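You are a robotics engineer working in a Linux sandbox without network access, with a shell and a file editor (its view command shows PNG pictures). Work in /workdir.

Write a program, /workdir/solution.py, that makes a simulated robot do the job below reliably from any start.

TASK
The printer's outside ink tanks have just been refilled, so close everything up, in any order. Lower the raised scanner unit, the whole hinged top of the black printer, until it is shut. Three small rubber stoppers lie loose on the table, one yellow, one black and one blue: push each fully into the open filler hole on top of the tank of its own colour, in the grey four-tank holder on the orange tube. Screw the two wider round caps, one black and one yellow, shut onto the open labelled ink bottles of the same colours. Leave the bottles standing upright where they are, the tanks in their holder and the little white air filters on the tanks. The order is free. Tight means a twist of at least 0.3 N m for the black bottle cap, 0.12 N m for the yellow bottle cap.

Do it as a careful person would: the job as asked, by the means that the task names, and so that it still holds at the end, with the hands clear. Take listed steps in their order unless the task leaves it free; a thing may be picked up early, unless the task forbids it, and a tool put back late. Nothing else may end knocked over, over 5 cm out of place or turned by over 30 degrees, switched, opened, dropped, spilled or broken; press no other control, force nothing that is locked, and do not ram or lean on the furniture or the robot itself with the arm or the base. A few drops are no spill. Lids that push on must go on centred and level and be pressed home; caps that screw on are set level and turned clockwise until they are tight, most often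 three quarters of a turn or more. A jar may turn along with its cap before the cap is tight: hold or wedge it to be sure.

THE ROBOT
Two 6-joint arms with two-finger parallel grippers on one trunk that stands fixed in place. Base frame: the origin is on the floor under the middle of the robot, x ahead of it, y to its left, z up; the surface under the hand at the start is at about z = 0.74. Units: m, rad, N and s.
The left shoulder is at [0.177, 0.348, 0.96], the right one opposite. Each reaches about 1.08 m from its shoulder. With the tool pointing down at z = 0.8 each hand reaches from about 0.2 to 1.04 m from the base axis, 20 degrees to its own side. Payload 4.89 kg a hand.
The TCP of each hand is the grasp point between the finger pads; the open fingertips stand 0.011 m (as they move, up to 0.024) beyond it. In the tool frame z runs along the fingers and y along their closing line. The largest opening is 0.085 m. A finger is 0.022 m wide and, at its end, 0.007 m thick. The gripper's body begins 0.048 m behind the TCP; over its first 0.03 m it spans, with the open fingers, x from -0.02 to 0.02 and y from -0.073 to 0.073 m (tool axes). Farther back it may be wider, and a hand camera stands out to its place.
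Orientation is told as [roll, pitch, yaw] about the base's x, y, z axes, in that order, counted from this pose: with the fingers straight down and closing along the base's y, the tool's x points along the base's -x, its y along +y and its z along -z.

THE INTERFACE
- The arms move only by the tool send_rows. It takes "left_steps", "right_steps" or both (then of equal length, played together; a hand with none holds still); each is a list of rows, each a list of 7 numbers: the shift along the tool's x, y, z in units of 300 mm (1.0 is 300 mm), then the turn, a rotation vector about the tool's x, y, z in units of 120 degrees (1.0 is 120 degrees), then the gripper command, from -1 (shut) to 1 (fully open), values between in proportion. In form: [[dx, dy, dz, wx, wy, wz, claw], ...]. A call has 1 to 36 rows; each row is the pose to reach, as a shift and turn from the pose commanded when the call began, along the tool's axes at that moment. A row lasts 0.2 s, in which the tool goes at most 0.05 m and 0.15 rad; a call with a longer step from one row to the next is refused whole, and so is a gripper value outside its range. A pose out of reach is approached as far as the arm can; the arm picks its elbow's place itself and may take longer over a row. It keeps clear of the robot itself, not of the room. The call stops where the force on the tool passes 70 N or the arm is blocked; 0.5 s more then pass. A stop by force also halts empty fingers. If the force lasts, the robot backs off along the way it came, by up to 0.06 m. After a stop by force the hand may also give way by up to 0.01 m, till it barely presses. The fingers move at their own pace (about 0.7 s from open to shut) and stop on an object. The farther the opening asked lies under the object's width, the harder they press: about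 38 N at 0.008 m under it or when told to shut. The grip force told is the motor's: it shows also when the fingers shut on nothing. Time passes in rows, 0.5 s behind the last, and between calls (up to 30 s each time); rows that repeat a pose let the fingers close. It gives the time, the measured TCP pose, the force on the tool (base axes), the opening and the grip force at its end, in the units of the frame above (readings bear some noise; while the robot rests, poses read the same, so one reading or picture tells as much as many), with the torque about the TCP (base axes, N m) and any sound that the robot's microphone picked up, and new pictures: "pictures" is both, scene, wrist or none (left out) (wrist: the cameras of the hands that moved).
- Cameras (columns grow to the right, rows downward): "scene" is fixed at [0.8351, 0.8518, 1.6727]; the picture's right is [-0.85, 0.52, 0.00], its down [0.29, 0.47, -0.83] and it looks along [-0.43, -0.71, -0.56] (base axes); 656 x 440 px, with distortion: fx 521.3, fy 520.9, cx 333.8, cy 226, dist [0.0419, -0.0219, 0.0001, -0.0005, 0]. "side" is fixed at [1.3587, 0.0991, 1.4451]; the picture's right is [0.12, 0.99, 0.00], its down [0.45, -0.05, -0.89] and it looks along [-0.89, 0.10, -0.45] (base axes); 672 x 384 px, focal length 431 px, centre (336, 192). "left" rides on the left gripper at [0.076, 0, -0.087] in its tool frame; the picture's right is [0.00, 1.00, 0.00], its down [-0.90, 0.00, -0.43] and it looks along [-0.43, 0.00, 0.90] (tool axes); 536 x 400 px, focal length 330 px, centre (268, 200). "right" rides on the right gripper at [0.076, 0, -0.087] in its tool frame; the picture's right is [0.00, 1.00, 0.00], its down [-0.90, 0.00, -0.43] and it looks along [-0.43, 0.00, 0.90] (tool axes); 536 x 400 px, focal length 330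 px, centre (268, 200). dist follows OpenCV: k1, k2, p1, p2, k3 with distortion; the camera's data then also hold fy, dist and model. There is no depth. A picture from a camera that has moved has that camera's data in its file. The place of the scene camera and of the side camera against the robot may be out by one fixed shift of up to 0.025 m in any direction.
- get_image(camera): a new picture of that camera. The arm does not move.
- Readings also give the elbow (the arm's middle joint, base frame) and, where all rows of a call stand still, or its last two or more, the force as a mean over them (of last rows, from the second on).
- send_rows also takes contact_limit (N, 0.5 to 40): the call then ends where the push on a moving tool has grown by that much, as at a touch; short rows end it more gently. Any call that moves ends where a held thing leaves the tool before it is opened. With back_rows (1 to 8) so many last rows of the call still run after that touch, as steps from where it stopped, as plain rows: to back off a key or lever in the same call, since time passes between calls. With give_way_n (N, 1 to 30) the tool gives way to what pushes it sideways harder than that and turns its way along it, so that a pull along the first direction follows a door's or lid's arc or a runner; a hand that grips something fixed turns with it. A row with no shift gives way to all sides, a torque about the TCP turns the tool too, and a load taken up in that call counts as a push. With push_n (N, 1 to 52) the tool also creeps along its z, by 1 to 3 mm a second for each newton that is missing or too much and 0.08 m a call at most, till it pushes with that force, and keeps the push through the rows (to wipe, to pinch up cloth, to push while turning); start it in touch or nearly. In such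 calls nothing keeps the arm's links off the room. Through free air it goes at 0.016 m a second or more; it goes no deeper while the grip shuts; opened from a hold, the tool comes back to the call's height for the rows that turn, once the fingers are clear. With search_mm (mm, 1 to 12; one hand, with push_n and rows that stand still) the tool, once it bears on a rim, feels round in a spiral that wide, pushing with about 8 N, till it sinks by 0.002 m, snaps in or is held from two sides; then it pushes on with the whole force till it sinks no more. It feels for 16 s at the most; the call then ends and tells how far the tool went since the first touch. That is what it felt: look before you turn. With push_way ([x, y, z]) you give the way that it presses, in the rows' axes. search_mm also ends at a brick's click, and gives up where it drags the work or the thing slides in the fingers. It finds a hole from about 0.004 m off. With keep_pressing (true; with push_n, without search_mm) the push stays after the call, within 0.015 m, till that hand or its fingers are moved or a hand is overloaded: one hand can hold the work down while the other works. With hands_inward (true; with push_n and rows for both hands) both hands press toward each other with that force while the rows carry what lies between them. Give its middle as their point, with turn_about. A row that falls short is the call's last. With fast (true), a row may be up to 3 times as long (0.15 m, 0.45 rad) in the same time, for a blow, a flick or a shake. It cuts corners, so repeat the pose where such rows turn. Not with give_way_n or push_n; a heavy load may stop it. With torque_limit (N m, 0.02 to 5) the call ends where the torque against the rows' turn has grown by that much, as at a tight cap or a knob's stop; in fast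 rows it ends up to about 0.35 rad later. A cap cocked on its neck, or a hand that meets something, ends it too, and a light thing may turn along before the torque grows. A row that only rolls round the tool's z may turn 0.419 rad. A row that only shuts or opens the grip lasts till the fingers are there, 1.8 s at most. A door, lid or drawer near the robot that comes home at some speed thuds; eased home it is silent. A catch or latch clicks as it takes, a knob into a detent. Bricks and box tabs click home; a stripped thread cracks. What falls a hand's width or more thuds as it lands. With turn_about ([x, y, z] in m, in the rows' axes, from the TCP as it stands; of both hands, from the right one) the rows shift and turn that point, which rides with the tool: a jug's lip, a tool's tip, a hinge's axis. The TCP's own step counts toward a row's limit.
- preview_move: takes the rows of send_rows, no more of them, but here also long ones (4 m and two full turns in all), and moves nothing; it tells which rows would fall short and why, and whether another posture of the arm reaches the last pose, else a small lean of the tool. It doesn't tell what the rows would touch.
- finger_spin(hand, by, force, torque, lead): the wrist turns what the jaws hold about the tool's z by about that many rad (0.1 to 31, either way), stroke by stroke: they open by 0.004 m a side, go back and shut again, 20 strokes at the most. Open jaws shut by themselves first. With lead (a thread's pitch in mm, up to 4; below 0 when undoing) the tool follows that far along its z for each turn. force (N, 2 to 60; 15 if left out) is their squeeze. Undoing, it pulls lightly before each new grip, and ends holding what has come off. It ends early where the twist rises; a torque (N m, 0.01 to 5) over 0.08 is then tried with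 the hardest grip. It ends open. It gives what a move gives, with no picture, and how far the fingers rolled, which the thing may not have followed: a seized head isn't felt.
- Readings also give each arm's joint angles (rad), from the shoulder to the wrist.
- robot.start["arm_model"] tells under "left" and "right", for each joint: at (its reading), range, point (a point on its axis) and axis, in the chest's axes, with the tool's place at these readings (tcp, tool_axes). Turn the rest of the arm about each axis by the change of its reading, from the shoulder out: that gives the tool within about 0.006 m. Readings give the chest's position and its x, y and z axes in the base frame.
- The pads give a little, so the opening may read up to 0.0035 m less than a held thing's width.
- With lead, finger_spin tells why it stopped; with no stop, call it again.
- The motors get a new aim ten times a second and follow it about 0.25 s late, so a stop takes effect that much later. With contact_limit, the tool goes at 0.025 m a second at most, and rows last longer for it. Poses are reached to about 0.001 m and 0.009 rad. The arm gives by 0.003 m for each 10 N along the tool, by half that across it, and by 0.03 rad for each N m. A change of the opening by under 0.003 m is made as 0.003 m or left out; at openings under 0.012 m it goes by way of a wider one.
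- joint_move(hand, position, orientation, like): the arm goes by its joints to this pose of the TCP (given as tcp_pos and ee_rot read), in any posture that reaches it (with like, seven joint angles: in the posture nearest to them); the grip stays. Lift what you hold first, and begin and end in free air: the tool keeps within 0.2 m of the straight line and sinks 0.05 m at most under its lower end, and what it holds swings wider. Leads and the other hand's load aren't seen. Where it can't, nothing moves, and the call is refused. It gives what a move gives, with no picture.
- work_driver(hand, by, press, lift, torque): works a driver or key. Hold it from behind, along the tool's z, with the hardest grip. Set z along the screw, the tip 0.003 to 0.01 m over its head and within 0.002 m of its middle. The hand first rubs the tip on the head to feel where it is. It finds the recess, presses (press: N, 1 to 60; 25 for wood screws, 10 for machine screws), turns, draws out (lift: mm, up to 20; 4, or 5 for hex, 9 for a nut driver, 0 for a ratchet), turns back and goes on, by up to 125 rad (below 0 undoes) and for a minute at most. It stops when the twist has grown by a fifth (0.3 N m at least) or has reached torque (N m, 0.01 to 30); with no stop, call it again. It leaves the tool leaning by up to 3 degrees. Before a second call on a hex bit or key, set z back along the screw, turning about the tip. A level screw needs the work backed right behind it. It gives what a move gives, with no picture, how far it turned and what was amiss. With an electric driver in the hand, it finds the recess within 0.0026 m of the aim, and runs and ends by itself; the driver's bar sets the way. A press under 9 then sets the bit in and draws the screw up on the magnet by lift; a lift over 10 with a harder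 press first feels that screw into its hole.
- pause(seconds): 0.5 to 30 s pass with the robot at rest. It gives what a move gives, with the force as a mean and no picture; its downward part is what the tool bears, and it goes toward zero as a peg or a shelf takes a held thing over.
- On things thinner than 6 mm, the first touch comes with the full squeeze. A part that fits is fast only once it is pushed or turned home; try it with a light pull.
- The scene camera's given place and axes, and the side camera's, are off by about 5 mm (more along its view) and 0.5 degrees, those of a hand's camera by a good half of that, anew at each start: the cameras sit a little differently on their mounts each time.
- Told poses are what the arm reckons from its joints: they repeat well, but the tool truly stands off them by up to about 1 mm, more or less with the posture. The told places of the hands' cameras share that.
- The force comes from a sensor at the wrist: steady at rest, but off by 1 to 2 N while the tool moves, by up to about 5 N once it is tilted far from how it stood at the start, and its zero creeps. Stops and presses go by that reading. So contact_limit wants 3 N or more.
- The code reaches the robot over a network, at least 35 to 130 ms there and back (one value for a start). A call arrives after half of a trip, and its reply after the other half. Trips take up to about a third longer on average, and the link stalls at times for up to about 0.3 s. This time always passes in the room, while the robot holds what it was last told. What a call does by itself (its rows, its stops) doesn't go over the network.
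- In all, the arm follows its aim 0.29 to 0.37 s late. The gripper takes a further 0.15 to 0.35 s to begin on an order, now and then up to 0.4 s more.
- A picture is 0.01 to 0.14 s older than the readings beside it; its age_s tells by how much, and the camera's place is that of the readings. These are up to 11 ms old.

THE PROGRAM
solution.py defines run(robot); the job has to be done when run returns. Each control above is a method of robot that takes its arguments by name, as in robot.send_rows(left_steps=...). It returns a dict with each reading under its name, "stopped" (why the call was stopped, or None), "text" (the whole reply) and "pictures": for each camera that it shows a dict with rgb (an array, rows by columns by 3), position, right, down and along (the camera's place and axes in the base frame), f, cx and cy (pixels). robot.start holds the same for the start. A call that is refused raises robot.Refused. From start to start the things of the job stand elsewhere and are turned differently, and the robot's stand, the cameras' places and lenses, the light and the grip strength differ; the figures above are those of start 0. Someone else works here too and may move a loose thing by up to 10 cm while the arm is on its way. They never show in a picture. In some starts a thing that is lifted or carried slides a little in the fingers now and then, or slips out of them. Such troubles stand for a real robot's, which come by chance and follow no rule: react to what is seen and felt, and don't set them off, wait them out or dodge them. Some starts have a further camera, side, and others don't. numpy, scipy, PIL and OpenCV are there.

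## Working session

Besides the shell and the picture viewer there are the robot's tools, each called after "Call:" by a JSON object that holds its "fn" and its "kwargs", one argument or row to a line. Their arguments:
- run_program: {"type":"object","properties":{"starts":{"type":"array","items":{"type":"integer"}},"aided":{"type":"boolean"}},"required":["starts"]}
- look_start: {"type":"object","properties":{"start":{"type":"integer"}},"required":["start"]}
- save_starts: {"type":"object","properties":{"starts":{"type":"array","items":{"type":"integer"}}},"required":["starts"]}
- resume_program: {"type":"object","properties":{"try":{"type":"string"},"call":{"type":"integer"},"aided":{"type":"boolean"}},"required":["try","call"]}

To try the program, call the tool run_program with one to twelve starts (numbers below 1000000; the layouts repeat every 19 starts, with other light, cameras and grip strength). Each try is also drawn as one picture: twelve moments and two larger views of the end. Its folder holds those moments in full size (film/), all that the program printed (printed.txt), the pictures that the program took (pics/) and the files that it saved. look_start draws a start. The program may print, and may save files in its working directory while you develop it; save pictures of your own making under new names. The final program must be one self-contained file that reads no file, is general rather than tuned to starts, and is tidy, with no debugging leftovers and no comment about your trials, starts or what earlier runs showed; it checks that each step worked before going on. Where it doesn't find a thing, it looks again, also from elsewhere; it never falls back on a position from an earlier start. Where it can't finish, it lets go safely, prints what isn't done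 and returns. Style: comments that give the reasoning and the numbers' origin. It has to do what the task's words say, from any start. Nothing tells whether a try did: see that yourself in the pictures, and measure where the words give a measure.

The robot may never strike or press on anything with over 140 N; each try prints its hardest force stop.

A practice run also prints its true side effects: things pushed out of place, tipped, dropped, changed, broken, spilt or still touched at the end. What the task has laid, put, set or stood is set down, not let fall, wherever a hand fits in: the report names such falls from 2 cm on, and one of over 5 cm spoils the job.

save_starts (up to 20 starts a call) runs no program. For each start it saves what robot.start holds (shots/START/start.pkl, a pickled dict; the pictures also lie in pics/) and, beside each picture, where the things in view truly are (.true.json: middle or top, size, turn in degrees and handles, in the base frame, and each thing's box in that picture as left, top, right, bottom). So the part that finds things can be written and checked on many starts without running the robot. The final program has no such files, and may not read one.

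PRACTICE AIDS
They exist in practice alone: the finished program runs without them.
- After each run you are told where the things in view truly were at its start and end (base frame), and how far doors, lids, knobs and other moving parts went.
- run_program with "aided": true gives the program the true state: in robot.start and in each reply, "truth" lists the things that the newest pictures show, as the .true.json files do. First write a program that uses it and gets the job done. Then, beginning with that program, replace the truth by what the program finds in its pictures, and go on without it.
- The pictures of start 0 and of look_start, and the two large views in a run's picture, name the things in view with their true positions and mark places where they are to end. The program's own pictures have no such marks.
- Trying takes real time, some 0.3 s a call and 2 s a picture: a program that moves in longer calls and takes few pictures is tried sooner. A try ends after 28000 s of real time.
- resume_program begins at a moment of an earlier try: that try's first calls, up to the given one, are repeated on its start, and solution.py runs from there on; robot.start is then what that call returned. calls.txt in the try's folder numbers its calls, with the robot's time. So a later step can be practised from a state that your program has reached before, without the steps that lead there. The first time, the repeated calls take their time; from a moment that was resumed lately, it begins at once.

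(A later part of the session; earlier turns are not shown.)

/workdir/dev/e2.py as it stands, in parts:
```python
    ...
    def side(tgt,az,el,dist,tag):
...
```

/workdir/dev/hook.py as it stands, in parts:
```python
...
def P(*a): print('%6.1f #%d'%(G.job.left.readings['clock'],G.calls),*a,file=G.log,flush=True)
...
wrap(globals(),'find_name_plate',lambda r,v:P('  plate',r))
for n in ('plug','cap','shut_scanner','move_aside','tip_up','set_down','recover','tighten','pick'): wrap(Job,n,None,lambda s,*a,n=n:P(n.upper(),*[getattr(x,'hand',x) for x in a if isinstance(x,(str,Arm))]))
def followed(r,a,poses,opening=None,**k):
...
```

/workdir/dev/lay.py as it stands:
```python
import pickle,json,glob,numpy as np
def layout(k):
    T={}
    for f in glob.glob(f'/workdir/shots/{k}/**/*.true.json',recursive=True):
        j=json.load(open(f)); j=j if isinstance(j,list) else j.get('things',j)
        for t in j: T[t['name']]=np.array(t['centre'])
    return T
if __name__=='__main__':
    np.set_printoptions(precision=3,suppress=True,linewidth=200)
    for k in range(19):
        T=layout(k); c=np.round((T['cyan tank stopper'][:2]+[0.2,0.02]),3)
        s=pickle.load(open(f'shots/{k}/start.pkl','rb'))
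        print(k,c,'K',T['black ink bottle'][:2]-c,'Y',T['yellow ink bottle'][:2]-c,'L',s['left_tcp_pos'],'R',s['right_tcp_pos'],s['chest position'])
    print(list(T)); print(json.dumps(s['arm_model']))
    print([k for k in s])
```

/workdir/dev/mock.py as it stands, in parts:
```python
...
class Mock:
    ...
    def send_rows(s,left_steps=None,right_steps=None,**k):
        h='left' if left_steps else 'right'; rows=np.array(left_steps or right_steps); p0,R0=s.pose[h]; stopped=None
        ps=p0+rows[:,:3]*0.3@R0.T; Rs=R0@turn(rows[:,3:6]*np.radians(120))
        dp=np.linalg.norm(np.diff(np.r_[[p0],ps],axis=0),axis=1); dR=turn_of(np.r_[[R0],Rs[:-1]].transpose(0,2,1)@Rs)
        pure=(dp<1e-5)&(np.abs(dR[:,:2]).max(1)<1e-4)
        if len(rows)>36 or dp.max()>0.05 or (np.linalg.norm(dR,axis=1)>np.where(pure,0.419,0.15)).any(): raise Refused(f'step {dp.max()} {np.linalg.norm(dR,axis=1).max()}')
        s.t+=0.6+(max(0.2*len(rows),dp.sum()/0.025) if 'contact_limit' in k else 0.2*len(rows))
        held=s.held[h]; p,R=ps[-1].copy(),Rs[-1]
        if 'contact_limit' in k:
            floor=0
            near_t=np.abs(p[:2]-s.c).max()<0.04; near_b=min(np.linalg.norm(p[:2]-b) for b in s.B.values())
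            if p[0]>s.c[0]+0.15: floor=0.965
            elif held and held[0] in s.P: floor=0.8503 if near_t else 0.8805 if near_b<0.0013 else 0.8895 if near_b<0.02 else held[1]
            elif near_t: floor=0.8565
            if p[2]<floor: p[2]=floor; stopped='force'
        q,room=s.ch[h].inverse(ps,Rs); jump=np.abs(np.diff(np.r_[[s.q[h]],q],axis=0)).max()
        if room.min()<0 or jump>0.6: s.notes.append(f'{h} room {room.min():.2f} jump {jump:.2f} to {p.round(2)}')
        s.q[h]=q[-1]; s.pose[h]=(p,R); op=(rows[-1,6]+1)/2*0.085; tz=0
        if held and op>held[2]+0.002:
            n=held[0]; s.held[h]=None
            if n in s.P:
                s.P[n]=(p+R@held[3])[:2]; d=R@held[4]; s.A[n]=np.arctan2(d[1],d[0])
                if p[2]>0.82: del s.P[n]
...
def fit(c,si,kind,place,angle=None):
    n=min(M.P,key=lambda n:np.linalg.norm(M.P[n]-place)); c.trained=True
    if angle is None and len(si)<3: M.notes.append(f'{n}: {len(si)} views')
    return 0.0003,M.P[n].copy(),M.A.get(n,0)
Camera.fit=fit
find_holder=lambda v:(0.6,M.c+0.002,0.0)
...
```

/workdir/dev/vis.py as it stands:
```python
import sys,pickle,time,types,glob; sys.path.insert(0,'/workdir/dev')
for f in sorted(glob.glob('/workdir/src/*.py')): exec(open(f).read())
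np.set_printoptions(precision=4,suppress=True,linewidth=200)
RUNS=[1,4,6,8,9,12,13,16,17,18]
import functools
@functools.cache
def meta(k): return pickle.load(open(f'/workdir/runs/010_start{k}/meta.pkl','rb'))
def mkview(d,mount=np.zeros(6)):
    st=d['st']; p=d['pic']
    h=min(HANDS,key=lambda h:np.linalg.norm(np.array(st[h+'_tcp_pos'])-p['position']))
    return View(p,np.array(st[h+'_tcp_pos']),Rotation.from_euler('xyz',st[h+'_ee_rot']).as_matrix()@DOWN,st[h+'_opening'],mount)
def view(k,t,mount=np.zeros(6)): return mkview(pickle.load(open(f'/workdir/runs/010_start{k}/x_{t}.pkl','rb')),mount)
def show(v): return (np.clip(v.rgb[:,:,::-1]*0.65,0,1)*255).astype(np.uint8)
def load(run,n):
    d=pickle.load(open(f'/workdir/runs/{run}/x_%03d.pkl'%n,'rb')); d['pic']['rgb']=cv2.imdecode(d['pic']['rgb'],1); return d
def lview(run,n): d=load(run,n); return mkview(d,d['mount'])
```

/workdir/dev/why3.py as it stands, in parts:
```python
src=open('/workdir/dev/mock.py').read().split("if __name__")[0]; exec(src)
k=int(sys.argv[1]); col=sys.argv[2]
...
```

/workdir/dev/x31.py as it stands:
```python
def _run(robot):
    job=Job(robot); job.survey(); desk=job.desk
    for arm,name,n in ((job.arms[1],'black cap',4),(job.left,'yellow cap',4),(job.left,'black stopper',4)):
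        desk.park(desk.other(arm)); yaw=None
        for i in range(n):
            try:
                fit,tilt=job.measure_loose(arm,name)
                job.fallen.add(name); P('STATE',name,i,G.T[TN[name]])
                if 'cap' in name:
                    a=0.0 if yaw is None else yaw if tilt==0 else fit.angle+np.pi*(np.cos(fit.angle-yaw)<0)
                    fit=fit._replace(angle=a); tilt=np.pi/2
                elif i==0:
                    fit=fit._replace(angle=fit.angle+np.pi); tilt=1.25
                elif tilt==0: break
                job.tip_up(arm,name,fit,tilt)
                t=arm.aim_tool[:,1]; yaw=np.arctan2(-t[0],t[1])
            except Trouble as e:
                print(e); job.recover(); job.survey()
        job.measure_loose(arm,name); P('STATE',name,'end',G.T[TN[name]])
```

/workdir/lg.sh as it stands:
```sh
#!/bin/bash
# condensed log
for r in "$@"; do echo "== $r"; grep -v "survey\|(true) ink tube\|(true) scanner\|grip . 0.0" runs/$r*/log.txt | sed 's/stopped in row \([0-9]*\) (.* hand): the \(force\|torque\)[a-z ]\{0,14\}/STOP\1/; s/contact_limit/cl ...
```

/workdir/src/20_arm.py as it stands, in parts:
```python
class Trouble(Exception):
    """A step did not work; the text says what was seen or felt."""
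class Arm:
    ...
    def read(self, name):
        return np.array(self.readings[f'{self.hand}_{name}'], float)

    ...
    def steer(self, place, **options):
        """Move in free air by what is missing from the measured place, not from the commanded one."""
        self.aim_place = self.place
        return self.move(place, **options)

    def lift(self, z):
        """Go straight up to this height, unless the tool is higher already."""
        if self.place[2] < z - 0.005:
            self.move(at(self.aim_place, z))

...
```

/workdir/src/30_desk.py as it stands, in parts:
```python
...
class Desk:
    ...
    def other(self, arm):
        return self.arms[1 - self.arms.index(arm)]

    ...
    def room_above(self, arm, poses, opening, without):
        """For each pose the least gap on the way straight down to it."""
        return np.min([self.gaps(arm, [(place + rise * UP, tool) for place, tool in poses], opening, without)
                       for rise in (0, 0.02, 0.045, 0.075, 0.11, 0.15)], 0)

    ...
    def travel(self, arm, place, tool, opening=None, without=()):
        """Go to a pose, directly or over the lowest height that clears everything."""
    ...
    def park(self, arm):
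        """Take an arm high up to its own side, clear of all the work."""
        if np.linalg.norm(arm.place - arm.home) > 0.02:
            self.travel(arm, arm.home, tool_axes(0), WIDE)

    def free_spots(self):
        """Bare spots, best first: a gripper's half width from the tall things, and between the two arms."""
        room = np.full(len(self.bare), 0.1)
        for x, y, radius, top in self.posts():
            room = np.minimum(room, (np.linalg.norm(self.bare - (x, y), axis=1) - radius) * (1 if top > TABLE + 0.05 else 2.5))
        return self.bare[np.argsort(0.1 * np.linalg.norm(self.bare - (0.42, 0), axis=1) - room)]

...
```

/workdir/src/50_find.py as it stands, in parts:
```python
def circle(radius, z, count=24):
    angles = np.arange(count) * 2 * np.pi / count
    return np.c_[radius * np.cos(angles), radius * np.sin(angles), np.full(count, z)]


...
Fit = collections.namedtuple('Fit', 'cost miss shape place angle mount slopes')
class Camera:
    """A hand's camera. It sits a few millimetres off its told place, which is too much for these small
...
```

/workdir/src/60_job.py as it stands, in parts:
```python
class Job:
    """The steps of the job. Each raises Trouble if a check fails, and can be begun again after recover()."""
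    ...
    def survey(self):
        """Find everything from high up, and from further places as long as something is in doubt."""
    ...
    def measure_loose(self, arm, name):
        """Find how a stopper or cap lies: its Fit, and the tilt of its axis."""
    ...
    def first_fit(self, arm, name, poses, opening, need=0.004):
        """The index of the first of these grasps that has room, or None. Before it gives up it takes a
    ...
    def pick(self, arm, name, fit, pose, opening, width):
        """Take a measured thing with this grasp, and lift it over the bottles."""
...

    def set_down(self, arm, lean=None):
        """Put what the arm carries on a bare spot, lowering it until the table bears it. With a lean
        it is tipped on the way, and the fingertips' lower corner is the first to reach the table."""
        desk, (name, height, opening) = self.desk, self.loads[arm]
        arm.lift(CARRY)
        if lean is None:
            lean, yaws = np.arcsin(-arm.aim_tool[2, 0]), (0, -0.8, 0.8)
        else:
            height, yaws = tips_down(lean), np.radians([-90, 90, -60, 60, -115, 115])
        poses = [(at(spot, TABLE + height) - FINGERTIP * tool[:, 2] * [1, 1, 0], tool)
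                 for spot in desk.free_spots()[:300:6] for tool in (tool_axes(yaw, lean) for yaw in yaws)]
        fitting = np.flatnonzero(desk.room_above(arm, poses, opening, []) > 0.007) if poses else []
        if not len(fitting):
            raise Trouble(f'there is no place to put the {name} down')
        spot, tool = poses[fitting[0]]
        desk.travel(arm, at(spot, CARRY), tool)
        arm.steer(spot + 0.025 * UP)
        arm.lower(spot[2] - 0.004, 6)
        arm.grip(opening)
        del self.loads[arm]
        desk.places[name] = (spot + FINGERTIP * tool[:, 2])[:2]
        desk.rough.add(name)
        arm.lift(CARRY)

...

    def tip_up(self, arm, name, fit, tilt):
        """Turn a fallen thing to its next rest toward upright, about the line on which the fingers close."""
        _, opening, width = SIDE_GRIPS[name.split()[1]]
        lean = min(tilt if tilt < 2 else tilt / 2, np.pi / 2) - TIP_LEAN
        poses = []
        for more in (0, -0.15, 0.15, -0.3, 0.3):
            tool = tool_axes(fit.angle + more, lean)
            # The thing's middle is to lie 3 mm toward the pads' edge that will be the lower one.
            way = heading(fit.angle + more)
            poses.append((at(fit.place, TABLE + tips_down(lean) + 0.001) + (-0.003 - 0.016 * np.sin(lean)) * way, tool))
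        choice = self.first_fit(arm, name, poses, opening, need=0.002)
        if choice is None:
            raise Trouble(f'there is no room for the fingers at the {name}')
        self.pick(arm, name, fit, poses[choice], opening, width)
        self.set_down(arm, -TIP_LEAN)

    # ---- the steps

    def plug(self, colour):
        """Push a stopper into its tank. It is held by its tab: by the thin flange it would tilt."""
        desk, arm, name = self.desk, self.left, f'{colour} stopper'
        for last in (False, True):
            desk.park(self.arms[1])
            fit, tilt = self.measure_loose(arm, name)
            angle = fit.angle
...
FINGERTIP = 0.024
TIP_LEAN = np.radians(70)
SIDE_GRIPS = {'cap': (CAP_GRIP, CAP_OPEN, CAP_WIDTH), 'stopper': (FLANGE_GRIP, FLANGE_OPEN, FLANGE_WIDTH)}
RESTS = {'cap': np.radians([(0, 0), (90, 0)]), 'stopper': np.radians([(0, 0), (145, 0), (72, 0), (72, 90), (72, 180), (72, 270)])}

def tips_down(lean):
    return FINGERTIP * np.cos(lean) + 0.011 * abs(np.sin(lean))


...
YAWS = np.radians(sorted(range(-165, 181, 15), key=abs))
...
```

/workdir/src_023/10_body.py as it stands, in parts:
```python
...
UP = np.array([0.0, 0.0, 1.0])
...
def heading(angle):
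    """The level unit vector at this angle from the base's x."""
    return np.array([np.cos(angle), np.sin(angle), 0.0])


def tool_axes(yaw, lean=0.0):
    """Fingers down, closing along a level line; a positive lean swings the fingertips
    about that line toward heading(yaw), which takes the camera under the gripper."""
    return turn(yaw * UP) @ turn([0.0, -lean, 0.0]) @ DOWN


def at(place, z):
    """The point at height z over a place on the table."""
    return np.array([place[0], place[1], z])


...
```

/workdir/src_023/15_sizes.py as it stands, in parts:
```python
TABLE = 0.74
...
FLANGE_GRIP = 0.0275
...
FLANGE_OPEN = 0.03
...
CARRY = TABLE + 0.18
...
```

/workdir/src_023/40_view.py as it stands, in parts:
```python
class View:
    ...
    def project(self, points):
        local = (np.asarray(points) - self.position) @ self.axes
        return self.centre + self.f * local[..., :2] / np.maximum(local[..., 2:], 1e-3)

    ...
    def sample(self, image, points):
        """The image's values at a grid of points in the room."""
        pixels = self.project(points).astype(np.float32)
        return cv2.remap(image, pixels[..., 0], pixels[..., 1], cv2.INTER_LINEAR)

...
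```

```bash
cd /workdir && python - <<'E'
J='src/60_job.py'
s=open(J).read()
a=s.index('    def set_down(self, arm, lean=None):'); b=s.index("        desk.travel(arm, at(spot, CARRY), tool)\n        arm.steer(spot + 0.025")
s=s[:a]+'''    def set_down(self, arm, tipped=False):
        """Put what the arm carries on a bare spot, lowering it until the table bears it. If it is to be
        tipped, the hand lies over to one side and the fingertips' lower edge may reach the table first."""
        desk, (name, height, opening) = self.desk, self.loads[arm]
        arm.lift(CARRY)
        if tipped:
            height, tools = tips_down(TIP_LEAN), [tool_axes(yaw, -TIP_LEAN) for yaw in np.radians([-90, 90, -70, 70, -110, 110, -50, 50])]
        else:
            tools = [tool_axes(yaw, np.arcsin(-arm.aim_tool[2, 0])) for yaw in (0, -0.8, 0.8)]
        poses = [(at(spot - FINGERTIP * tool[:2, 2], TABLE + height), tool) for spot in desk.free_spots()[:400:8] for tool in tools]
        fitting = np.flatnonzero(desk.room_above(arm, poses, opening, []) > 0.01) if poses else []
        if not len(fitting):
            raise Trouble(f'there is no place to put the {name} down')
        spot, tool = poses[fitting[0]]
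'''+s[b:]
a=s.index('    def tip_up(self'); b=s.index('    # ---- the steps')
s=s[:a]+'''    def tip_up(self, arm, name, fit, tilt):
        """Turn a fallen thing toward upright, about the line on which the fingers close. What is then
        left of its tilt, it falls by itself: upright from under 45 degrees, else on its side."""
        kind = name.split()[1]
        _, opening, width = SIDE_GRIPS[kind]
        # A cap on its head can be turned over any way. A stopper lies too low for leaning fingers.
        yaws = YAWS if tilt > 3 else fit.angle + np.array([0, -0.15, 0.15, -0.3, 0.3])
        options = [(yaw, lean, True) for lean in ((0.3, 0) if kind == 'cap' else (0,)) for yaw in yaws]
        options += [(yaw + np.pi, 0, False) for yaw in yaws]   # failing that, it is first taken to more room
        # Its middle is to lie 17 mm past the TCP, and 3 mm toward the pads' edge that will be the lower one.
        poses = [(at(fit.place - (0.003 + 0.017 * np.sin(lean)) * heading(yaw)[:2], TABLE + tips_down(lean) + 0.001), tool_axes(yaw, lean))
                 for yaw, lean, _ in options]
        choice = self.first_fit(arm, name, poses, opening, need=0.002)
        if choice is None:
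            raise Trouble(f'there is no room for the fingers at the {name}')
        self.pick(arm, name, fit, poses[choice], opening, width)
        self.set_down(arm, tipped=options[choice][2])

'''+s[b:]
s=s.replace("TIP_LEAN = np.radians(70)","TIP_LEAN = np.radians(62)")
s=s.replace("(145, 0), (72, 0), (72, 90), (72, 180), (72, 270)]","(145, 0), (78, 0), (78, 90), (78, 180), (78, 270)]")
open(J,'w').write(s)
m=open('dev/mock.py').read()
m=m.replace("return 0.0003,M.P[n].copy(),M.A.get(n,0)","return Fit(1,0.0003,kind,M.P[n].copy(),M.A.get(n,0),0,0)").replace("Camera.fit=fit","Camera.fit=fit; Camera.learn=lambda *a:0")
m=m.replace("if 'contact_limit' in k:\n","if 'push_n' in k and not np.abs(dR).max()>1e-4: p[2]-=0.03\n        if 'contact_limit' in k or ('push_n' in k and not np.abs(dR).max()>1e-4):\n").replace("p[2]=floor; stopped='force'","p[2]=floor; stopped='force' if 'contact_limit' in k else None")
open('dev/mock.py','w').write(m)
E
cat > dev/why4.py <<'E'
import sys; sys.argv=['x']
src=open('/workdir/dev/mock.py').read().split("if __name__")[0]; exec(src)
g=np.random.default_rng(0)
for k in (0,4,8,12,17,18):
  for h,name in ((1,'black cap'),(0,'yellow cap'),(0,'black stopper')):
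    M=Mock(k); job=Job(M); job.survey(); desk=job.desk; arm=job.arms[h]; desk.park(desk.other(arm)); out=[]
    SIDE_GRIPS['stopper']=(FLANGE_GRIP,FLANGE_OPEN,0.0037)
    try:
      for i in range(2):
        fit,_=job.measure_loose(arm,name); job.tip_up(arm,name,fit._replace(angle=g.uniform(-3.14,3.14)),1.5); out.append((arm.place.round(2),arm.tool[:,2].round(1)))
    except Trouble as e: out.append(e)
    print(k,name,out,M.notes,flush=True)
E
time python dev/why4.py
```

```text
0 black cap [(array([0.27, 0.01, 0.92]), array([-0.3,  0.8, -0.5])), Trouble('the fingers did not get hold of the black cap')] []
0 yellow cap [Trouble('the fingers did not get hold of the yellow cap')] []
0 black stopper [(array([0.29, 0.03, 0.92]), array([ 0. ,  0.9, -0.5])), (array([0.29, 0.03, 0.92]), array([-0. ,  0.9, -0.5]))] []
4 black cap [Trouble('the fingers did not get hold of the black cap')] []
4 yellow cap [Trouble('the fingers did not get hold of the yellow cap')] []
4 black stopper [(array([ 0.32, -0.12,  0.92]), array([-0.3,  0.8, -0.5])), (array([ 0.32, -0.12,  0.92]), array([-0.3,  0.8, -0.5]))] []
8 black cap [(array([ 0.29, -0.03,  0.92]), array([-0. , -0.9, -0.5])), Trouble('the fingers did not get hold of the black cap')] []
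8 yellow cap [Trouble('the fingers did not get hold of the yellow cap')] []
8 black stopper [Trouble('the fingers did not get hold of the black stopper')] []
12 black cap [Trouble('the fingers did not get hold of the black cap')] []
12 yellow cap [Trouble('the fingers did not get hold of the yellow cap')] []
12 black stopper [(array([0.39, 0.01, 0.92]), array([ 0.3,  0.8, -0.5])), Trouble('the fingers did not get hold of the black stopper')] []
17 black cap [(array([ 0.37, -0.11,  0.92]), array([-0.3, -0.8, -0.5])), Trouble('the fingers did not get hold of the black cap')] []
17 yellow cap [Trouble('there is no room for the fingers at the yellow cap')] []
17 black stopper [Trouble('the fingers did not get hold of the black stopper')] []
18 black cap [Trouble('the fingers did not get hold of the black cap')] []
18 yellow cap [Trouble('the fingers did not get hold of the yellow cap')] []
18 black stopper [Trouble('the fingers did not get hold of the black stopper')] []
real	0m10.684s
user	0m10.369s
sys	0m0.401s
```

```bash
cd /workdir && sed -i "s/job.tip_up(arm,name,fit,tilt)/job.tip_up(arm,name,fit,min(tilt,2.9))/" dev/x31.py && cat src/*.py dev/hook.py dev/x31.py > solution.py
```

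```text
(no output)
```

Call:
{"fn": "run_program", "kwargs": {
  "starts": [12],
  "aided": true
}}

```text
start 12: the program ran to its end; ended at 35 s after 22 calls; force stops 0; side effects: black bottle/cap is still touched; picture: runs/029_start12/film.png
truly, at the start (base frame, m): scanner unit middle [1.054, 0.189, 0.987], turned to 31.3 degrees (shut 0.0, open 50.0); cyan tank stopper middle [0.43, -0.1, 0.748], turned -90.0 degrees; cyan ink tank middle [0.652, -0.102, 0.782], turned -90.0 degrees; yellow tank stopper middle [0.47, -0.03, 0.748], turned -90.0 degrees; yellow ink tank middle [0.608, -0.058, 0.782], turned -90.0 degrees; black tank stopper middle [0.49, -0.16, 0.748], turned -90.0 degrees; black ink tank middle [0.608, -0.102, 0.782], turned -90.0 degrees; black ink bottle middle [0.399, -0.408, 0.801], turned -47.0 degrees; yellow ink bottle middle [0.556, 0.336, 0.801], turned -4.0 degrees; spray bottle trigger middle [0.655, 0.537, 0.965], turned to -0.0 degrees (shut 0.0, open 20.0)
truly, at the end (base frame, m): scanner unit middle [1.054, 0.189, 0.987], turned to 31.3 degrees (shut 0.0, open 50.0); cyan tank stopper middle [0.43, -0.1, 0.748], turned -90.0 degrees; cyan ink tank middle [0.652, -0.102, 0.782], turned -90.0 degrees; yellow tank stopper middle [0.47, -0.03, 0.748], turned -90.0 degrees; yellow ink tank middle [0.608, -0.058, 0.782], turned -90.0 degrees; black tank stopper middle [0.49, -0.16, 0.748], turned -90.0 degrees; black ink tank middle [0.608, -0.102, 0.782], turned -90.0 degrees; black ink bottle middle [0.399, -0.408, 0.801], turned -47.0 degrees; yellow ink bottle middle [0.556, 0.336, 0.801], turned -4.0 degrees; black bottle cap middle [0.43, -0.278, 0.901], turned -90.0 degrees; air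 filter middle [0.619, -0.092, 0.83], turned -90.0 degrees; air filter middle [0.641, -0.092, 0.83], turned -90.0 degrees; air filter middle [0.619, -0.068, 0.83], turned -90.0 degrees; funnel middle [0.675, -0.365, 0.769], turned -70.0 degrees; air filter middle [0.641, -0.068, 0.83], turned -90.0 degrees; magenta tank stopper middle [0.652, -0.058, 0.825], turned -90.0 degrees
truly, parts that move: scanner unit turns from 0 (shut) to 50 (open) degrees: 31.3 at the start, 31.3 to 31.3 on the way, 31.3 at the end; spray bottle trigger turns from 0 (shut) to 20 (open) degrees: -0 at the start, -0 to -0 on the way, -0 at the end
back (most recent call last):
  File "solution.py", line 1382, in run
    try: _run(robot)
         ~~~~^^^^^^^
  File "solution.py", line 1399, in _run
    job.tip_up(arm,name,fit,min(tilt,2.9))
    ~~~~~~~~~~^^^^^^^^^^^^^^^^^^^^^^^^^^^^
  File "solution.py", line 1332, in g
    r=f(*a,**k)
  File "solution.py", line 1039, in tip_up
    self.set_down(arm, tipped=options[choice][2])
    ~~~~~~~~~~~~~^^^^^^^^^^^^^^^^^^^^^^^^^^^^^^^^
  File "solution.py", line 1331, in g
    if before: before(*a,**k)
               ~~~~~~^^^^^^^^
TypeError: <lambda>() got an unexpected keyword argument 'tipped'
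```

```bash
cd /workdir && ./lg.sh 029 | grep -v "PICK\|SET_DOWN\|'cl': 7" | sed "s/'name.*'centre'//; s/'size.*'yaw'//; s/, 'foot.*//; s/mount.*//" | cut -c1-150
```

```text
== 029
 25.2 #16 fit 3 cost 1.23 miss 0.12 shift [0.5, -0.6] angle 10
 25.2 #16 measured right black cap [0.431, -0.2797] err [1.0, 0.3] angle 10 tilt 0 
 25.2 #16 STATE black cap 0 {: [0.43, -0.28, 0.748], : -90.0, 'tilt': 0
 25.2 #16 TIP_UP right black cap
 29.4 #18 fit 1 cost 1.00 miss 0.53 shift [-0.1, -0.0] angle 0
 33.7 #21 grip r 0 -> 0.0238 [ 0.4238 -0.2794 0.7671] [-0.2 0. 0.9]
Traceback (most recent call last):
 File "solution.py", line 1382, in run
 try: _run(robot)
 ~~~~^^^^^^^
 File "solution.py", line 1399, in _run
 job.tip_up(arm,name,fit,min(tilt,2.9))
 ~~~~~~~~~~^^^^^^^^^^^^^^^^^^^^^^^^^^^^
 File "solution.py", line 1332, in g
 r=f(*a,**k)
 File "solution.py", line 1039, in tip_up
 self.set_down(arm, tipped=options[choice][2])
 ~~~~~~~~~~~~~^^^^^^^^^^^^^^^^^^^^^^^^^^^^^^^^
 File "solution.py", line 1331, in g
 if before: before(*a,**k)
 ~~~~~~^^^^^^^^
TypeError: <lambda>() got an unexpected keyword argument 'tipped'
 35.1 #22 end; real 63 s, cpu 3 s, 8 pictures
```

```bash
cd /workdir && sed -i "s/lambda s,\*a,n=n:P(n.upper(),/lambda s,*a,n=n,**k:P(n.upper(),k or '',/" dev/hook.py && cat src/*.py dev/hook.py dev/x31.py > solution.py
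```

```text
(no output)
```

Call:
{"fn": "run_program", "kwargs": {
  "starts": [12],
  "aided": true
}}

```text
start 12: the program ran to its end; ended at 341 s after 203 calls; force stops 0; side effects: none; picture: runs/030_start12/film.png
truly, at the start (base frame, m): scanner unit middle [1.054, 0.189, 0.987], turned to 31.3 degrees (shut 0.0, open 50.0); cyan tank stopper middle [0.43, -0.1, 0.748], turned -90.0 degrees; cyan ink tank middle [0.652, -0.102, 0.782], turned -90.0 degrees; yellow tank stopper middle [0.47, -0.03, 0.748], turned -90.0 degrees; yellow ink tank middle [0.608, -0.058, 0.782], turned -90.0 degrees; black tank stopper middle [0.49, -0.16, 0.748], turned -90.0 degrees; black ink tank middle [0.608, -0.102, 0.782], turned -90.0 degrees; black ink bottle middle [0.399, -0.408, 0.801], turned -47.0 degrees; yellow ink bottle middle [0.556, 0.336, 0.801], turned -4.0 degrees; spray bottle trigger middle [0.655, 0.537, 0.965], turned to -0.0 degrees (shut 0.0, open 20.0)
truly, at the end (base frame, m): scanner unit middle [1.054, 0.189, 0.987], turned to 31.3 degrees (shut 0.0, open 50.0); cyan tank stopper middle [0.43, -0.1, 0.748], turned -90.0 degrees; cyan ink tank middle [0.652, -0.102, 0.782], turned -90.0 degrees; yellow tank stopper middle [0.47, -0.03, 0.748], turned -90.0 degrees; yellow ink tank middle [0.608, -0.058, 0.782], turned -90.0 degrees; black tank stopper middle [0.47, 0.029, 0.748], turned -39.0 degrees; black ink tank middle [0.608, -0.102, 0.782], turned -90.0 degrees; black ink bottle middle [0.399, -0.408, 0.801], turned -47.0 degrees; yellow ink bottle middle [0.556, 0.336, 0.801], turned -4.0 degrees; yellow bottle cap middle [0.41, -0.026, 0.752], turned 0.0 degrees; black bottle cap middle [0.41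, 0.028, 0.748], turned 11.0 degrees; air filter middle [0.619, -0.068, 0.83], turned -90.0 degrees; air filter middle [0.619, -0.092, 0.83], turned -90.0 degrees; air filter middle [0.641, -0.068, 0.83], turned -90.0 degrees; air filter middle [0.641, -0.092, 0.83], turned -90.0 degrees; magenta tank stopper middle [0.652, -0.058, 0.825], turned -90.0 degrees
truly, parts that move: scanner unit turns from 0 (shut) to 50 (open) degrees: 31.3 at the start, 31.3 to 31.3 on the way, 31.3 at the end; spray bottle trigger turns from 0 (shut) to 20 (open) degrees: -0 at the start, -0 to -0 on the way, -0 at the end; start key slides from 0 (shut) to 1 (open) mm: -0 at the start, -0 to -0 on the way, -0 at the end
the yellow cap is no longer where it was
the yellow cap is no longer where it was
the yellow cap is no longer where it was
```

```bash
cd /workdir && ./lg.sh 030 | grep -v "PICK\|'cl': 7\|fit 1" | sed "s/'name.*'centre'//; s/'size.*'yaw'//; s/, 'foot.*//; s/mount.*//" | cut -c1-130
```

```text
== 030
 25.0 #16 fit 3 cost 1.86 miss 0.14 shift [0.6, -0.6] angle 9
 25.0 #16 measured right black cap [0.431, -0.2796] err [1.0, 0.4] angle 9 tilt 0 
 25.0 #16 STATE black cap 0 {: [0.43, -0.28, 0.748], : -90.0, 'tilt': 0
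 25.0 #16 TIP_UP right black cap
 33.4 #21 grip r 0 -> 0.0238 [ 0.4233 -0.2797 0.7665] [-0.2 0. 1. ]
 34.9 #22 SET_DOWN {'tipped': True} right
 42.8 #25 r {'cl': 6} [0.4107 0.0417 0.7633] yaw 1.58 F [ 1. -0.8 1.1] Tz -0.1 op 0.0238 STOP1
 49.7 #29 (true) black bottle cap [0.41, 0.026, 0.752] tilt 89 [0.74, 0.764]
 54.0 #33 fit 3 cost 7.14 miss 1.63 shift [1.4, 6.2] angle 1
 54.0 #33 fit 3 cost 1.78 miss 0.25 shift [1.3, 6.8] angle -89
 54.0 #33 measured right black cap [0.4113, 0.0268] err [1.3, 0.8] angle -89 tilt 90 
 54.0 #33 STATE black cap 1 {: [0.41, 0.026, 0.752], : 0.0, 'tilt': 89
 54.0 #33 TIP_UP right black cap
 64.8 #39 grip r 0 -> 0.0238 [0.4108 0.0183 0.7674] [-0.5 -0.5 0.4]
 66.2 #40 SET_DOWN {'tipped': True} right
 73.5 #43 r {'cl': 6} [0.4105 0.0416 0.7609] yaw 1.56 F [ 1. -1.4 1.5] Tz -0.08 op 0.0238 STOP1
 80.4 #47 (true) black bottle cap [0.409, 0.028, 0.748] tilt 180 [0.74, 0.756]
 84.7 #51 fit 3 cost 1.22 miss 0.16 shift [0.6, 8.8] angle -10
 84.7 #51 fit 3 cost 6.24 miss 1.38 shift [1.0, 7.9] angle -89
 84.7 #51 measured right black cap [0.4106, 0.0288] err [1.6, 0.8] angle -10 tilt 0 
 84.7 #51 STATE black cap 2 {: [0.409, 0.028, 0.748], : -1.0, 'tilt': 180
 84.7 #51 TIP_UP right black cap
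 95.2 #57 grip r 0 -> 0.0238 [0.4105 0.0209 0.7671] [-0.3 -0.4 0.7]
 96.7 #58 SET_DOWN {'tipped': True} right
 103.8 #61 r {'cl': 6} [0.4104 0.0413 0.7626] yaw 1.58 F [ 1.2 -1.3 2.1] Tz -0.12 op 0.023 STOP1
 110.7 #65 (true) black bottle cap [0.412, 0.027, 0.752] tilt 90 [0.74, 0.764]
 115.0 #69 fit 3 cost 7.18 miss 1.26 shift [3.3, 8.2] angle 2
 115.0 #69 fit 3 cost 1.61 miss 0.19 shift [3.2, 8.0] angle -90
 115.0 #69 measured right black cap [0.4132, 0.028] err [1.2, 1.0] angle -90 tilt 90 
 115.0 #69 STATE black cap 3 {: [0.412, 0.027, 0.752], : 0.0, 'tilt': 90
 115.0 #69 TIP_UP right black cap
 125.6 #75 grip r 0 -> 0.0238 [0.4129 0.02 0.7673] [-0.5 0.2 0.6]
 127.0 #76 SET_DOWN {'tipped': True} right
 134.2 #79 r {'cl': 6} [0.4096 0.0414 0.7608] yaw 1.57 F [ 1.6 -1.2 1.1] Tz -0.15 op 0.023 STOP1
 141.1 #83 (true) black bottle cap [0.41, 0.028, 0.748] tilt 0 [0.74, 0.756]
 145.4 #87 fit 3 cost 1.11 miss 0.14 shift [1.2, 9.2] angle -8
 145.4 #87 fit 3 cost 6.29 miss 1.21 shift [0.9, 8.5] angle -140
 145.4 #87 measured right black cap [0.4112, 0.0292] err [1.2, 1.2] angle -8 tilt 0 
 145.4 #87 STATE black cap end {: [0.41, 0.028, 0.748], : 11.0, 'tilt': 0
 160.5 #95 fit 3 cost 1.44 miss 0.23 shift [1.9, -0.2] angle 2
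 160.5 #95 measured left yellow cap [0.4093, 0.101] err [-0.7, 1.0] angle 2 tilt 0 
 160.5 #95 STATE yellow cap 0 {: [0.41, 0.1, 0.748], : -90.0, 'tilt': 0
 160.5 #95 TIP_UP left yellow cap
 167.9 #100 grip l 0 -> 0.0238 [0.4006 0.1016 0.7675] [ 0.9 -1.3 0.2]
 169.4 #101 SET_DOWN {'tipped': True} left
 177.3 #104 l {'cl': 6} [ 0.4101 -0.0098 0.7651] yaw 1.57 F [0.6 0.8 1.5] Tz 0.0 op 0.0238 STOP1
 182.9 #108 (true) yellow bottle cap [0.41, -0.026, 0.752] tilt 89 [0.74, 0.764]
 187.2 #112 fit 3 cost 7.07 miss 1.44 shift [-0.4, 3.9] angle -11
 187.2 #112 fit 3 cost 2.40 miss 0.25 shift [-0.4, 3.9] angle -90
 187.2 #112 measured left yellow cap [0.4096, -0.0261] err [-0.4, -0.1] angle -90 tilt 90 
 187.2 #112 STATE yellow cap 1 {: [0.41, -0.026, 0.752], : 0.0, 'tilt': 89
 187.2 #112 TIP_UP left yellow cap
 196.6 #115 TROUBLE the yellow cap is no longer where it was
 196.6 #115 RECOVER 
 222.2 #132 fit 3 cost 7.00 miss 1.29 shift [-0.3, -0.7] angle -12
 222.2 #132 fit 3 cost 2.71 miss 0.27 shift [-0.3, 0.1] angle 90
 222.2 #132 measured left yellow cap [0.4097, -0.0249] err [-0.3, 1.1] angle 90 tilt 90 
 222.2 #132 STATE yellow cap 2 {: [0.41, -0.026, 0.752], : 0.0, 'tilt': 89
 222.2 #132 TIP_UP left yellow cap
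 224.6 #134 TROUBLE the yellow cap is no longer where it was
 224.6 #134 RECOVER 
 251.9 #152 fit 3 cost 7.03 miss 1.35 shift [-0.5, -0.5] angle -11
 251.9 #152 fit 3 cost 2.41 miss 0.22 shift [-0.6, -0.8] angle -91
 251.9 #152 measured left yellow cap [0.4097, -0.026] err [-0.3, -0.0] angle -91 tilt 90 
 251.9 #152 STATE yellow cap 3 {: [0.41, -0.026, 0.752], : 0.0, 'tilt': 89
 251.9 #152 TIP_UP left yellow cap
 254.4 #154 TROUBLE the yellow cap is no longer where it was
 254.4 #154 RECOVER 
 281.6 #172 fit 3 cost 6.97 miss 1.36 shift [-0.7, -0.3] angle -10
 281.6 #172 fit 3 cost 2.35 miss 0.28 shift [-0.7, -0.5] angle -91
 281.6 #172 measured left yellow cap [0.4096, -0.0259] err [-0.4, 0.1] angle -91 tilt 90 
 281.6 #172 STATE yellow cap end {: [0.41, -0.026, 0.752], : 0.0, 'tilt': 89
 294.2 #179 fit 3 cost 2.05 miss 0.19 shift [-0.1, -0.1] angle -140
 294.2 #179 measured left black stopper [0.4897, -0.159] err [-0.3, 1.0] angle -140 tilt 0 
 294.2 #179 STATE black stopper 0 {: [0.49, -0.16, 0.748], : -90.0, 'tilt': 0
 294.2 #179 TIP_UP left black stopper
 306.0 #185 grip l 0 -> 0.0166 [ 0.4873 -0.1607 0.7651] [-0.8 -0.1 -0.5]
 307.5 #186 SET_DOWN {'tipped': True} left
 314.5 #189 l {'cl': 6} [0.4693 0.0513 0.7602] yaw 1.58 F [0.7 0.6 1.3] Tz -0.03 op 0.0166 STOP1
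 319.9 #193 (true) black tank stopper [0.47, 0.029, 0.748] tilt 0 [0.74, 0.757]
 328.2 #197 fit 3 cost 0.94 miss 0.22 shift [-0.3, -0.1] angle -88
 328.2 #197 fit 3 cost 2.66 miss 0.39 shift [-0.6, 0.3] angle -49
 328.2 #197 fit 3 cost 4.82 miss 1.01 shift [-1.7, -1.1] angle 21
 328.2 #197 fit 3 cost 5.05 miss 1.24 shift [-1.7, -1.4] angle 21
 328.2 #197 fit 3 cost 4.75 miss 1.20 shift [-0.2, -0.6] angle -139
 328.2 #197 fit 3 cost 5.00 miss 1.00 shift [-1.9, -1.0] angle 23
 328.2 #197 measured left black stopper [0.4697, 0.0299] err [-0.3, 0.9] angle -88 tilt 0 
 328.2 #197 STATE black stopper 1 {: [0.47, 0.029, 0.748], : -39.0, 'tilt': 0
 340.7 #203 fit 3 cost 0.70 miss 0.15 shift [0.2, -0.0] angle -80
 340.7 #203 fit 3 cost 2.47 miss 0.31 shift [-0.1, 0.2] angle -44
 340.7 #203 fit 3 cost 5.03 miss 1.03 shift [1.4, -1.6] angle 137
 340.7 #203 fit 3 cost 5.18 miss 1.21 shift [-1.2, -1.3] angle 21
 340.7 #203 fit 3 cost 4.80 miss 1.24 shift [0.6, -0.3] angle -133
 340.7 #203 fit 3 cost 5.16 miss 1.01 shift [-1.3, -0.7] angle 22
 340.7 #203 measured left black stopper [0.4699, 0.0299] err [-0.1, 0.9] angle -80 tilt 0 
 340.7 #203 STATE black stopper end {: [0.47, 0.029, 0.748], : -39.0, 'tilt': 0
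 340.7 #203 end; real 644 s, cpu 28 s, 64 pictures
```

```bash
cd /workdir && python - <<'E'
import sys; sys.path.insert(0,'dev')
exec(open('dev/vis.py').read())
run='030_start12'; rows=[]
def crop(n,name,g=1):
    v=lview(run,n); d=load(run,n); t=[t for t in d['truth'] if t['name']==name][0]
    c=v.project(np.array(t['centre'])).astype(int)
    im=(np.clip(v.rgb[:,:,::-1]*0.65*g,0,1)**(0.6 if g>1 else 1)*255).astype(np.uint8)
    return cv2.resize(cv2.copyMakeBorder(im,150,150,150,150,0)[c[1]+150-40:c[1]+150+40,c[0]+150-40:c[0]+150+40],None,fx=3,fy=3,interpolation=cv2.INTER_CUBIC)
B='black bottle cap'; Y='yellow bottle cap'
rows=[[crop(n,B,2) for n in (12,14,16,47,49,51)],[crop(n,B,2) for n in (29,31,33,65,67,69)],[crop(n,Y) for n in (91,93,95,108,110,112)],[crop(n,B,2) for n in (18,54,36,72)]+[crop(n,Y) for n in (115,134)]]
cv2.imwrite('v/a.png',np.vstack([np.hstack(r) for r in rows]))
E
```

```text
(no output)
```

View /workdir/v/a.png

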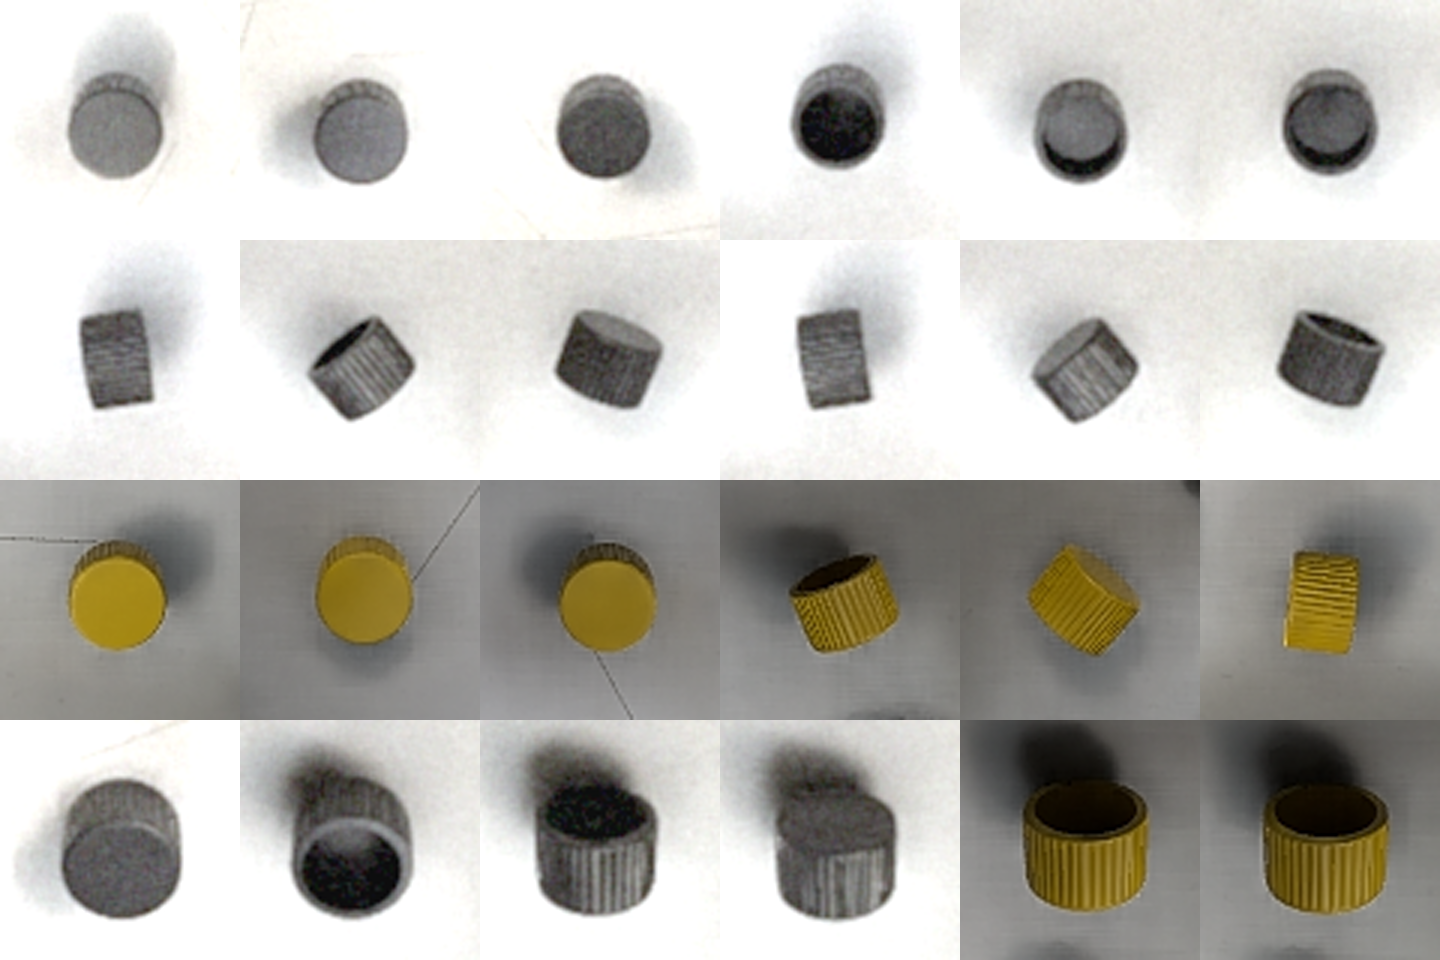

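```bash
cd /workdir && cat > dev/v12.py <<'E'
import sys,re,os; sys.path.insert(0,'/workdir/dev')
exec(open('/workdir/dev/vis.py').read())
def face(view, middle, axis):
    across=np.linalg.svd(axis[None])[2][1:]
    disc=np.concatenate([circle(r,0)[:,:2] for r in (0.002,0.005,0.007,0.0085)])@across+middle+0.008*axis
    wall=np.concatenate([circle(0.0112,0)[:,:2]@across+middle+h*axis for h in (-0.005,0,0.005)])
    eye=view.position-middle; eye/=np.linalg.norm(eye)
    light=cv2.GaussianBlur(view.rgb.max(2),(0,0),0.8)
    d,w=(view.sample(light,p[None])[0] for p in (disc,wall))
    return eye@axis,np.percentile(d,15),np.percentile(d,85),np.percentile(w,75)
for run in sorted(os.path.basename(r) for p in ('021*','023*','028*','030*') for r in glob.glob('/workdir/runs/'+p)):
    L=open(f'/workdir/runs/{run}/log.txt').read().split('\n')
    for i,l in enumerate(L):
        m=re.search(r'#(\d+) measured (\w+) (\w+) cap \[(.*?)\].*(?:tab|angle) (-?\d+)',l)
        if not m: continue
        n,col=int(m[1]),m[3]; p=np.array(eval(m[4])); a=np.radians(int(m[5]))
        ns=[j for j in range(n,0,-1) if os.path.exists(f'/workdir/runs/{run}/x_%03d.pkl'%j)][:3]
        nxt=[j for j in range(n+1,n+20) if os.path.exists(f'/workdir/runs/{run}/x_%03d.pkl'%j)]
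        mount=load(run,nxt[0] if nxt else n)['mount']
        t=[t for j in ns for t in load(run,j)['truth'] if t['name']==f'{col} bottle cap']; tilt=t[0]['tilt'] if t else 0
        vs=[mkview(load(run,j),mount) for j in ns]
        out=[]
        for axis in ([UP] if tilt%180==0 else [heading(a),-heading(a)]):
            r=[face(v,at(p,TABLE+(0.008 if tilt%180==0 else 0.012)),axis) for v in vs]
            out.append(' '.join('(%.1f %.2f %.2f %.2f|%.2f)'%(*x,x[1]/max(x[2],x[3])) for x in r if x[0]>0.1))
        if run<'028' or run>'029' or n<20: print(run[4:],col[:3],tilt,' // '.join(out))
E
python dev/v12.py
```

```text
start19 bla 0 (1.0 0.20 0.25 0.31|0.66) (1.0 0.08 0.14 0.31|0.27) (1.0 0.21 0.31 0.32|0.67)
start19 yel 0 (1.0 0.66 0.77 0.76|0.86) (1.0 0.57 0.58 0.57|0.97) (1.0 0.85 0.90 0.84|0.94)
start19 yel 0 (1.0 0.75 0.77 0.76|0.97) (0.9 0.76 0.89 0.85|0.86) (1.0 0.87 0.98 0.90|0.88)
start19 yel 0 (1.0 0.75 0.83 0.81|0.90) (1.0 0.78 0.87 0.83|0.89) (1.0 0.84 0.93 0.84|0.90)
start19 yel 0 (1.0 0.76 0.80 0.80|0.96) (1.0 0.79 0.94 0.90|0.84) (1.0 0.89 1.01 0.90|0.88)
start22 bla 0 (1.0 0.20 0.24 0.32|0.64) (1.0 0.08 0.13 0.34|0.24) (1.0 0.20 0.29 0.30|0.68)
start22 bla 0 (1.0 0.20 0.23 0.31|0.66) (1.0 0.09 0.12 0.33|0.27) (1.0 0.23 0.31 0.31|0.73)
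start22 yel 0 (1.0 0.76 0.78 0.77|0.97) (1.0 0.82 0.91 0.87|0.90) (1.0 1.06 1.12 1.06|0.95)
start19 bla 0 (1.0 0.21 0.25 0.32|0.65) (1.0 0.08 0.14 0.30|0.28) (1.0 0.21 0.31 0.32|0.66)
start19 yel 0 (1.0 0.67 0.79 0.75|0.85) (1.0 0.55 0.56 0.56|0.98) (1.0 0.83 0.88 0.83|0.94)
start20 bla 0 (1.0 0.09 0.11 0.30|0.30) (1.0 0.16 0.20 0.25|0.64) (1.0 0.22 0.25 0.27|0.84)
start20 bla 0 (1.0 0.26 0.28 0.28|0.91) (0.9 0.05 0.12 0.21|0.26) (1.0 0.07 0.17 0.23|0.28)
start20 yel 0 (1.0 0.82 0.84 0.83|0.97) (0.9 0.74 0.76 0.74|0.97) (1.0 0.88 0.91 0.89|0.97)
start21 bla 0 (1.0 0.10 0.11 0.29|0.33) (1.0 0.18 0.24 0.27|0.67) (1.0 0.22 0.24 0.28|0.81)
start21 yel 0 (1.0 0.73 0.78 0.76|0.94) (1.0 0.63 0.64 0.63|0.98) (1.0 0.84 0.89 0.84|0.95)
start23 bla 0 (1.0 0.08 0.11 0.27|0.31) (1.0 0.13 0.21 0.23|0.55) (0.9 0.17 0.19 0.24|0.70)
start23 bla 0 (1.0 0.18 0.22 0.28|0.64) (1.0 0.08 0.22 0.23|0.36) (1.0 0.06 0.10 0.24|0.23)
start23 yel 0 (1.0 0.68 0.75 0.73|0.90) (0.9 0.54 0.58 0.54|0.93) (1.0 0.77 0.81 0.76|0.95)
start24 bla 0 (1.0 0.19 0.21 0.30|0.63) (1.0 0.06 0.10 0.26|0.22) (1.0 0.19 0.28 0.28|0.67)
start24 yel 0 (1.0 0.91 1.00 0.93|0.92) (1.0 0.85 0.90 0.88|0.94) (1.0 1.02 1.08 1.01|0.94)
start25 bla 0 (1.0 0.10 0.12 0.34|0.29) (1.0 0.20 0.24 0.33|0.60) (1.0 0.24 0.28 0.32|0.75)
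start25 yel 0 (1.0 0.84 0.85 0.85|0.98) (1.0 0.83 0.88 0.82|0.94) (1.0 0.97 0.99 0.96|0.97)
start0 bla 0 (1.0 0.11 0.13 0.35|0.31) (0.9 0.19 0.27 0.32|0.61) (1.0 0.22 0.26 0.33|0.68)
start12 bla 0 (1.0 0.12 0.14 0.32|0.38) (1.0 0.22 0.28 0.31|0.70) (1.0 0.25 0.27 0.31|0.82)
start12 bla 89 (0.3 0.02 0.21 0.24|0.10) // (0.3 0.24 0.26 0.18|0.92)
start12 bla 180 (1.0 0.04 0.16 0.26|0.17) (0.9 0.03 0.22 0.27|0.13) (0.9 0.02 0.05 0.29|0.05)
start12 bla 90 (0.3 0.23 0.30 0.25|0.75) // (0.3 0.05 0.13 0.16|0.31)
start12 bla 0 (1.0 0.10 0.17 0.35|0.28) (0.9 0.18 0.24 0.33|0.54) (1.0 0.16 0.19 0.37|0.43)
start12 yel 0 (1.0 0.81 0.83 0.81|0.98) (1.0 0.83 0.89 0.85|0.93) (1.0 0.99 1.01 0.99|0.98)
start12 yel 89 (0.3 0.11 0.18 0.76|0.15) // (0.2 0.65 0.70 0.76|0.85)
start12 yel 89 (0.2 0.64 0.68 0.78|0.82) // (0.3 0.09 0.21 0.71|0.13)
start12 yel 89 (0.3 0.10 0.19 0.72|0.14) // (0.2 0.62 0.71 0.78|0.79)
start12 yel 89 (0.3 0.09 0.17 0.72|0.12) // (0.2 0.63 0.72 0.78|0.80)
```

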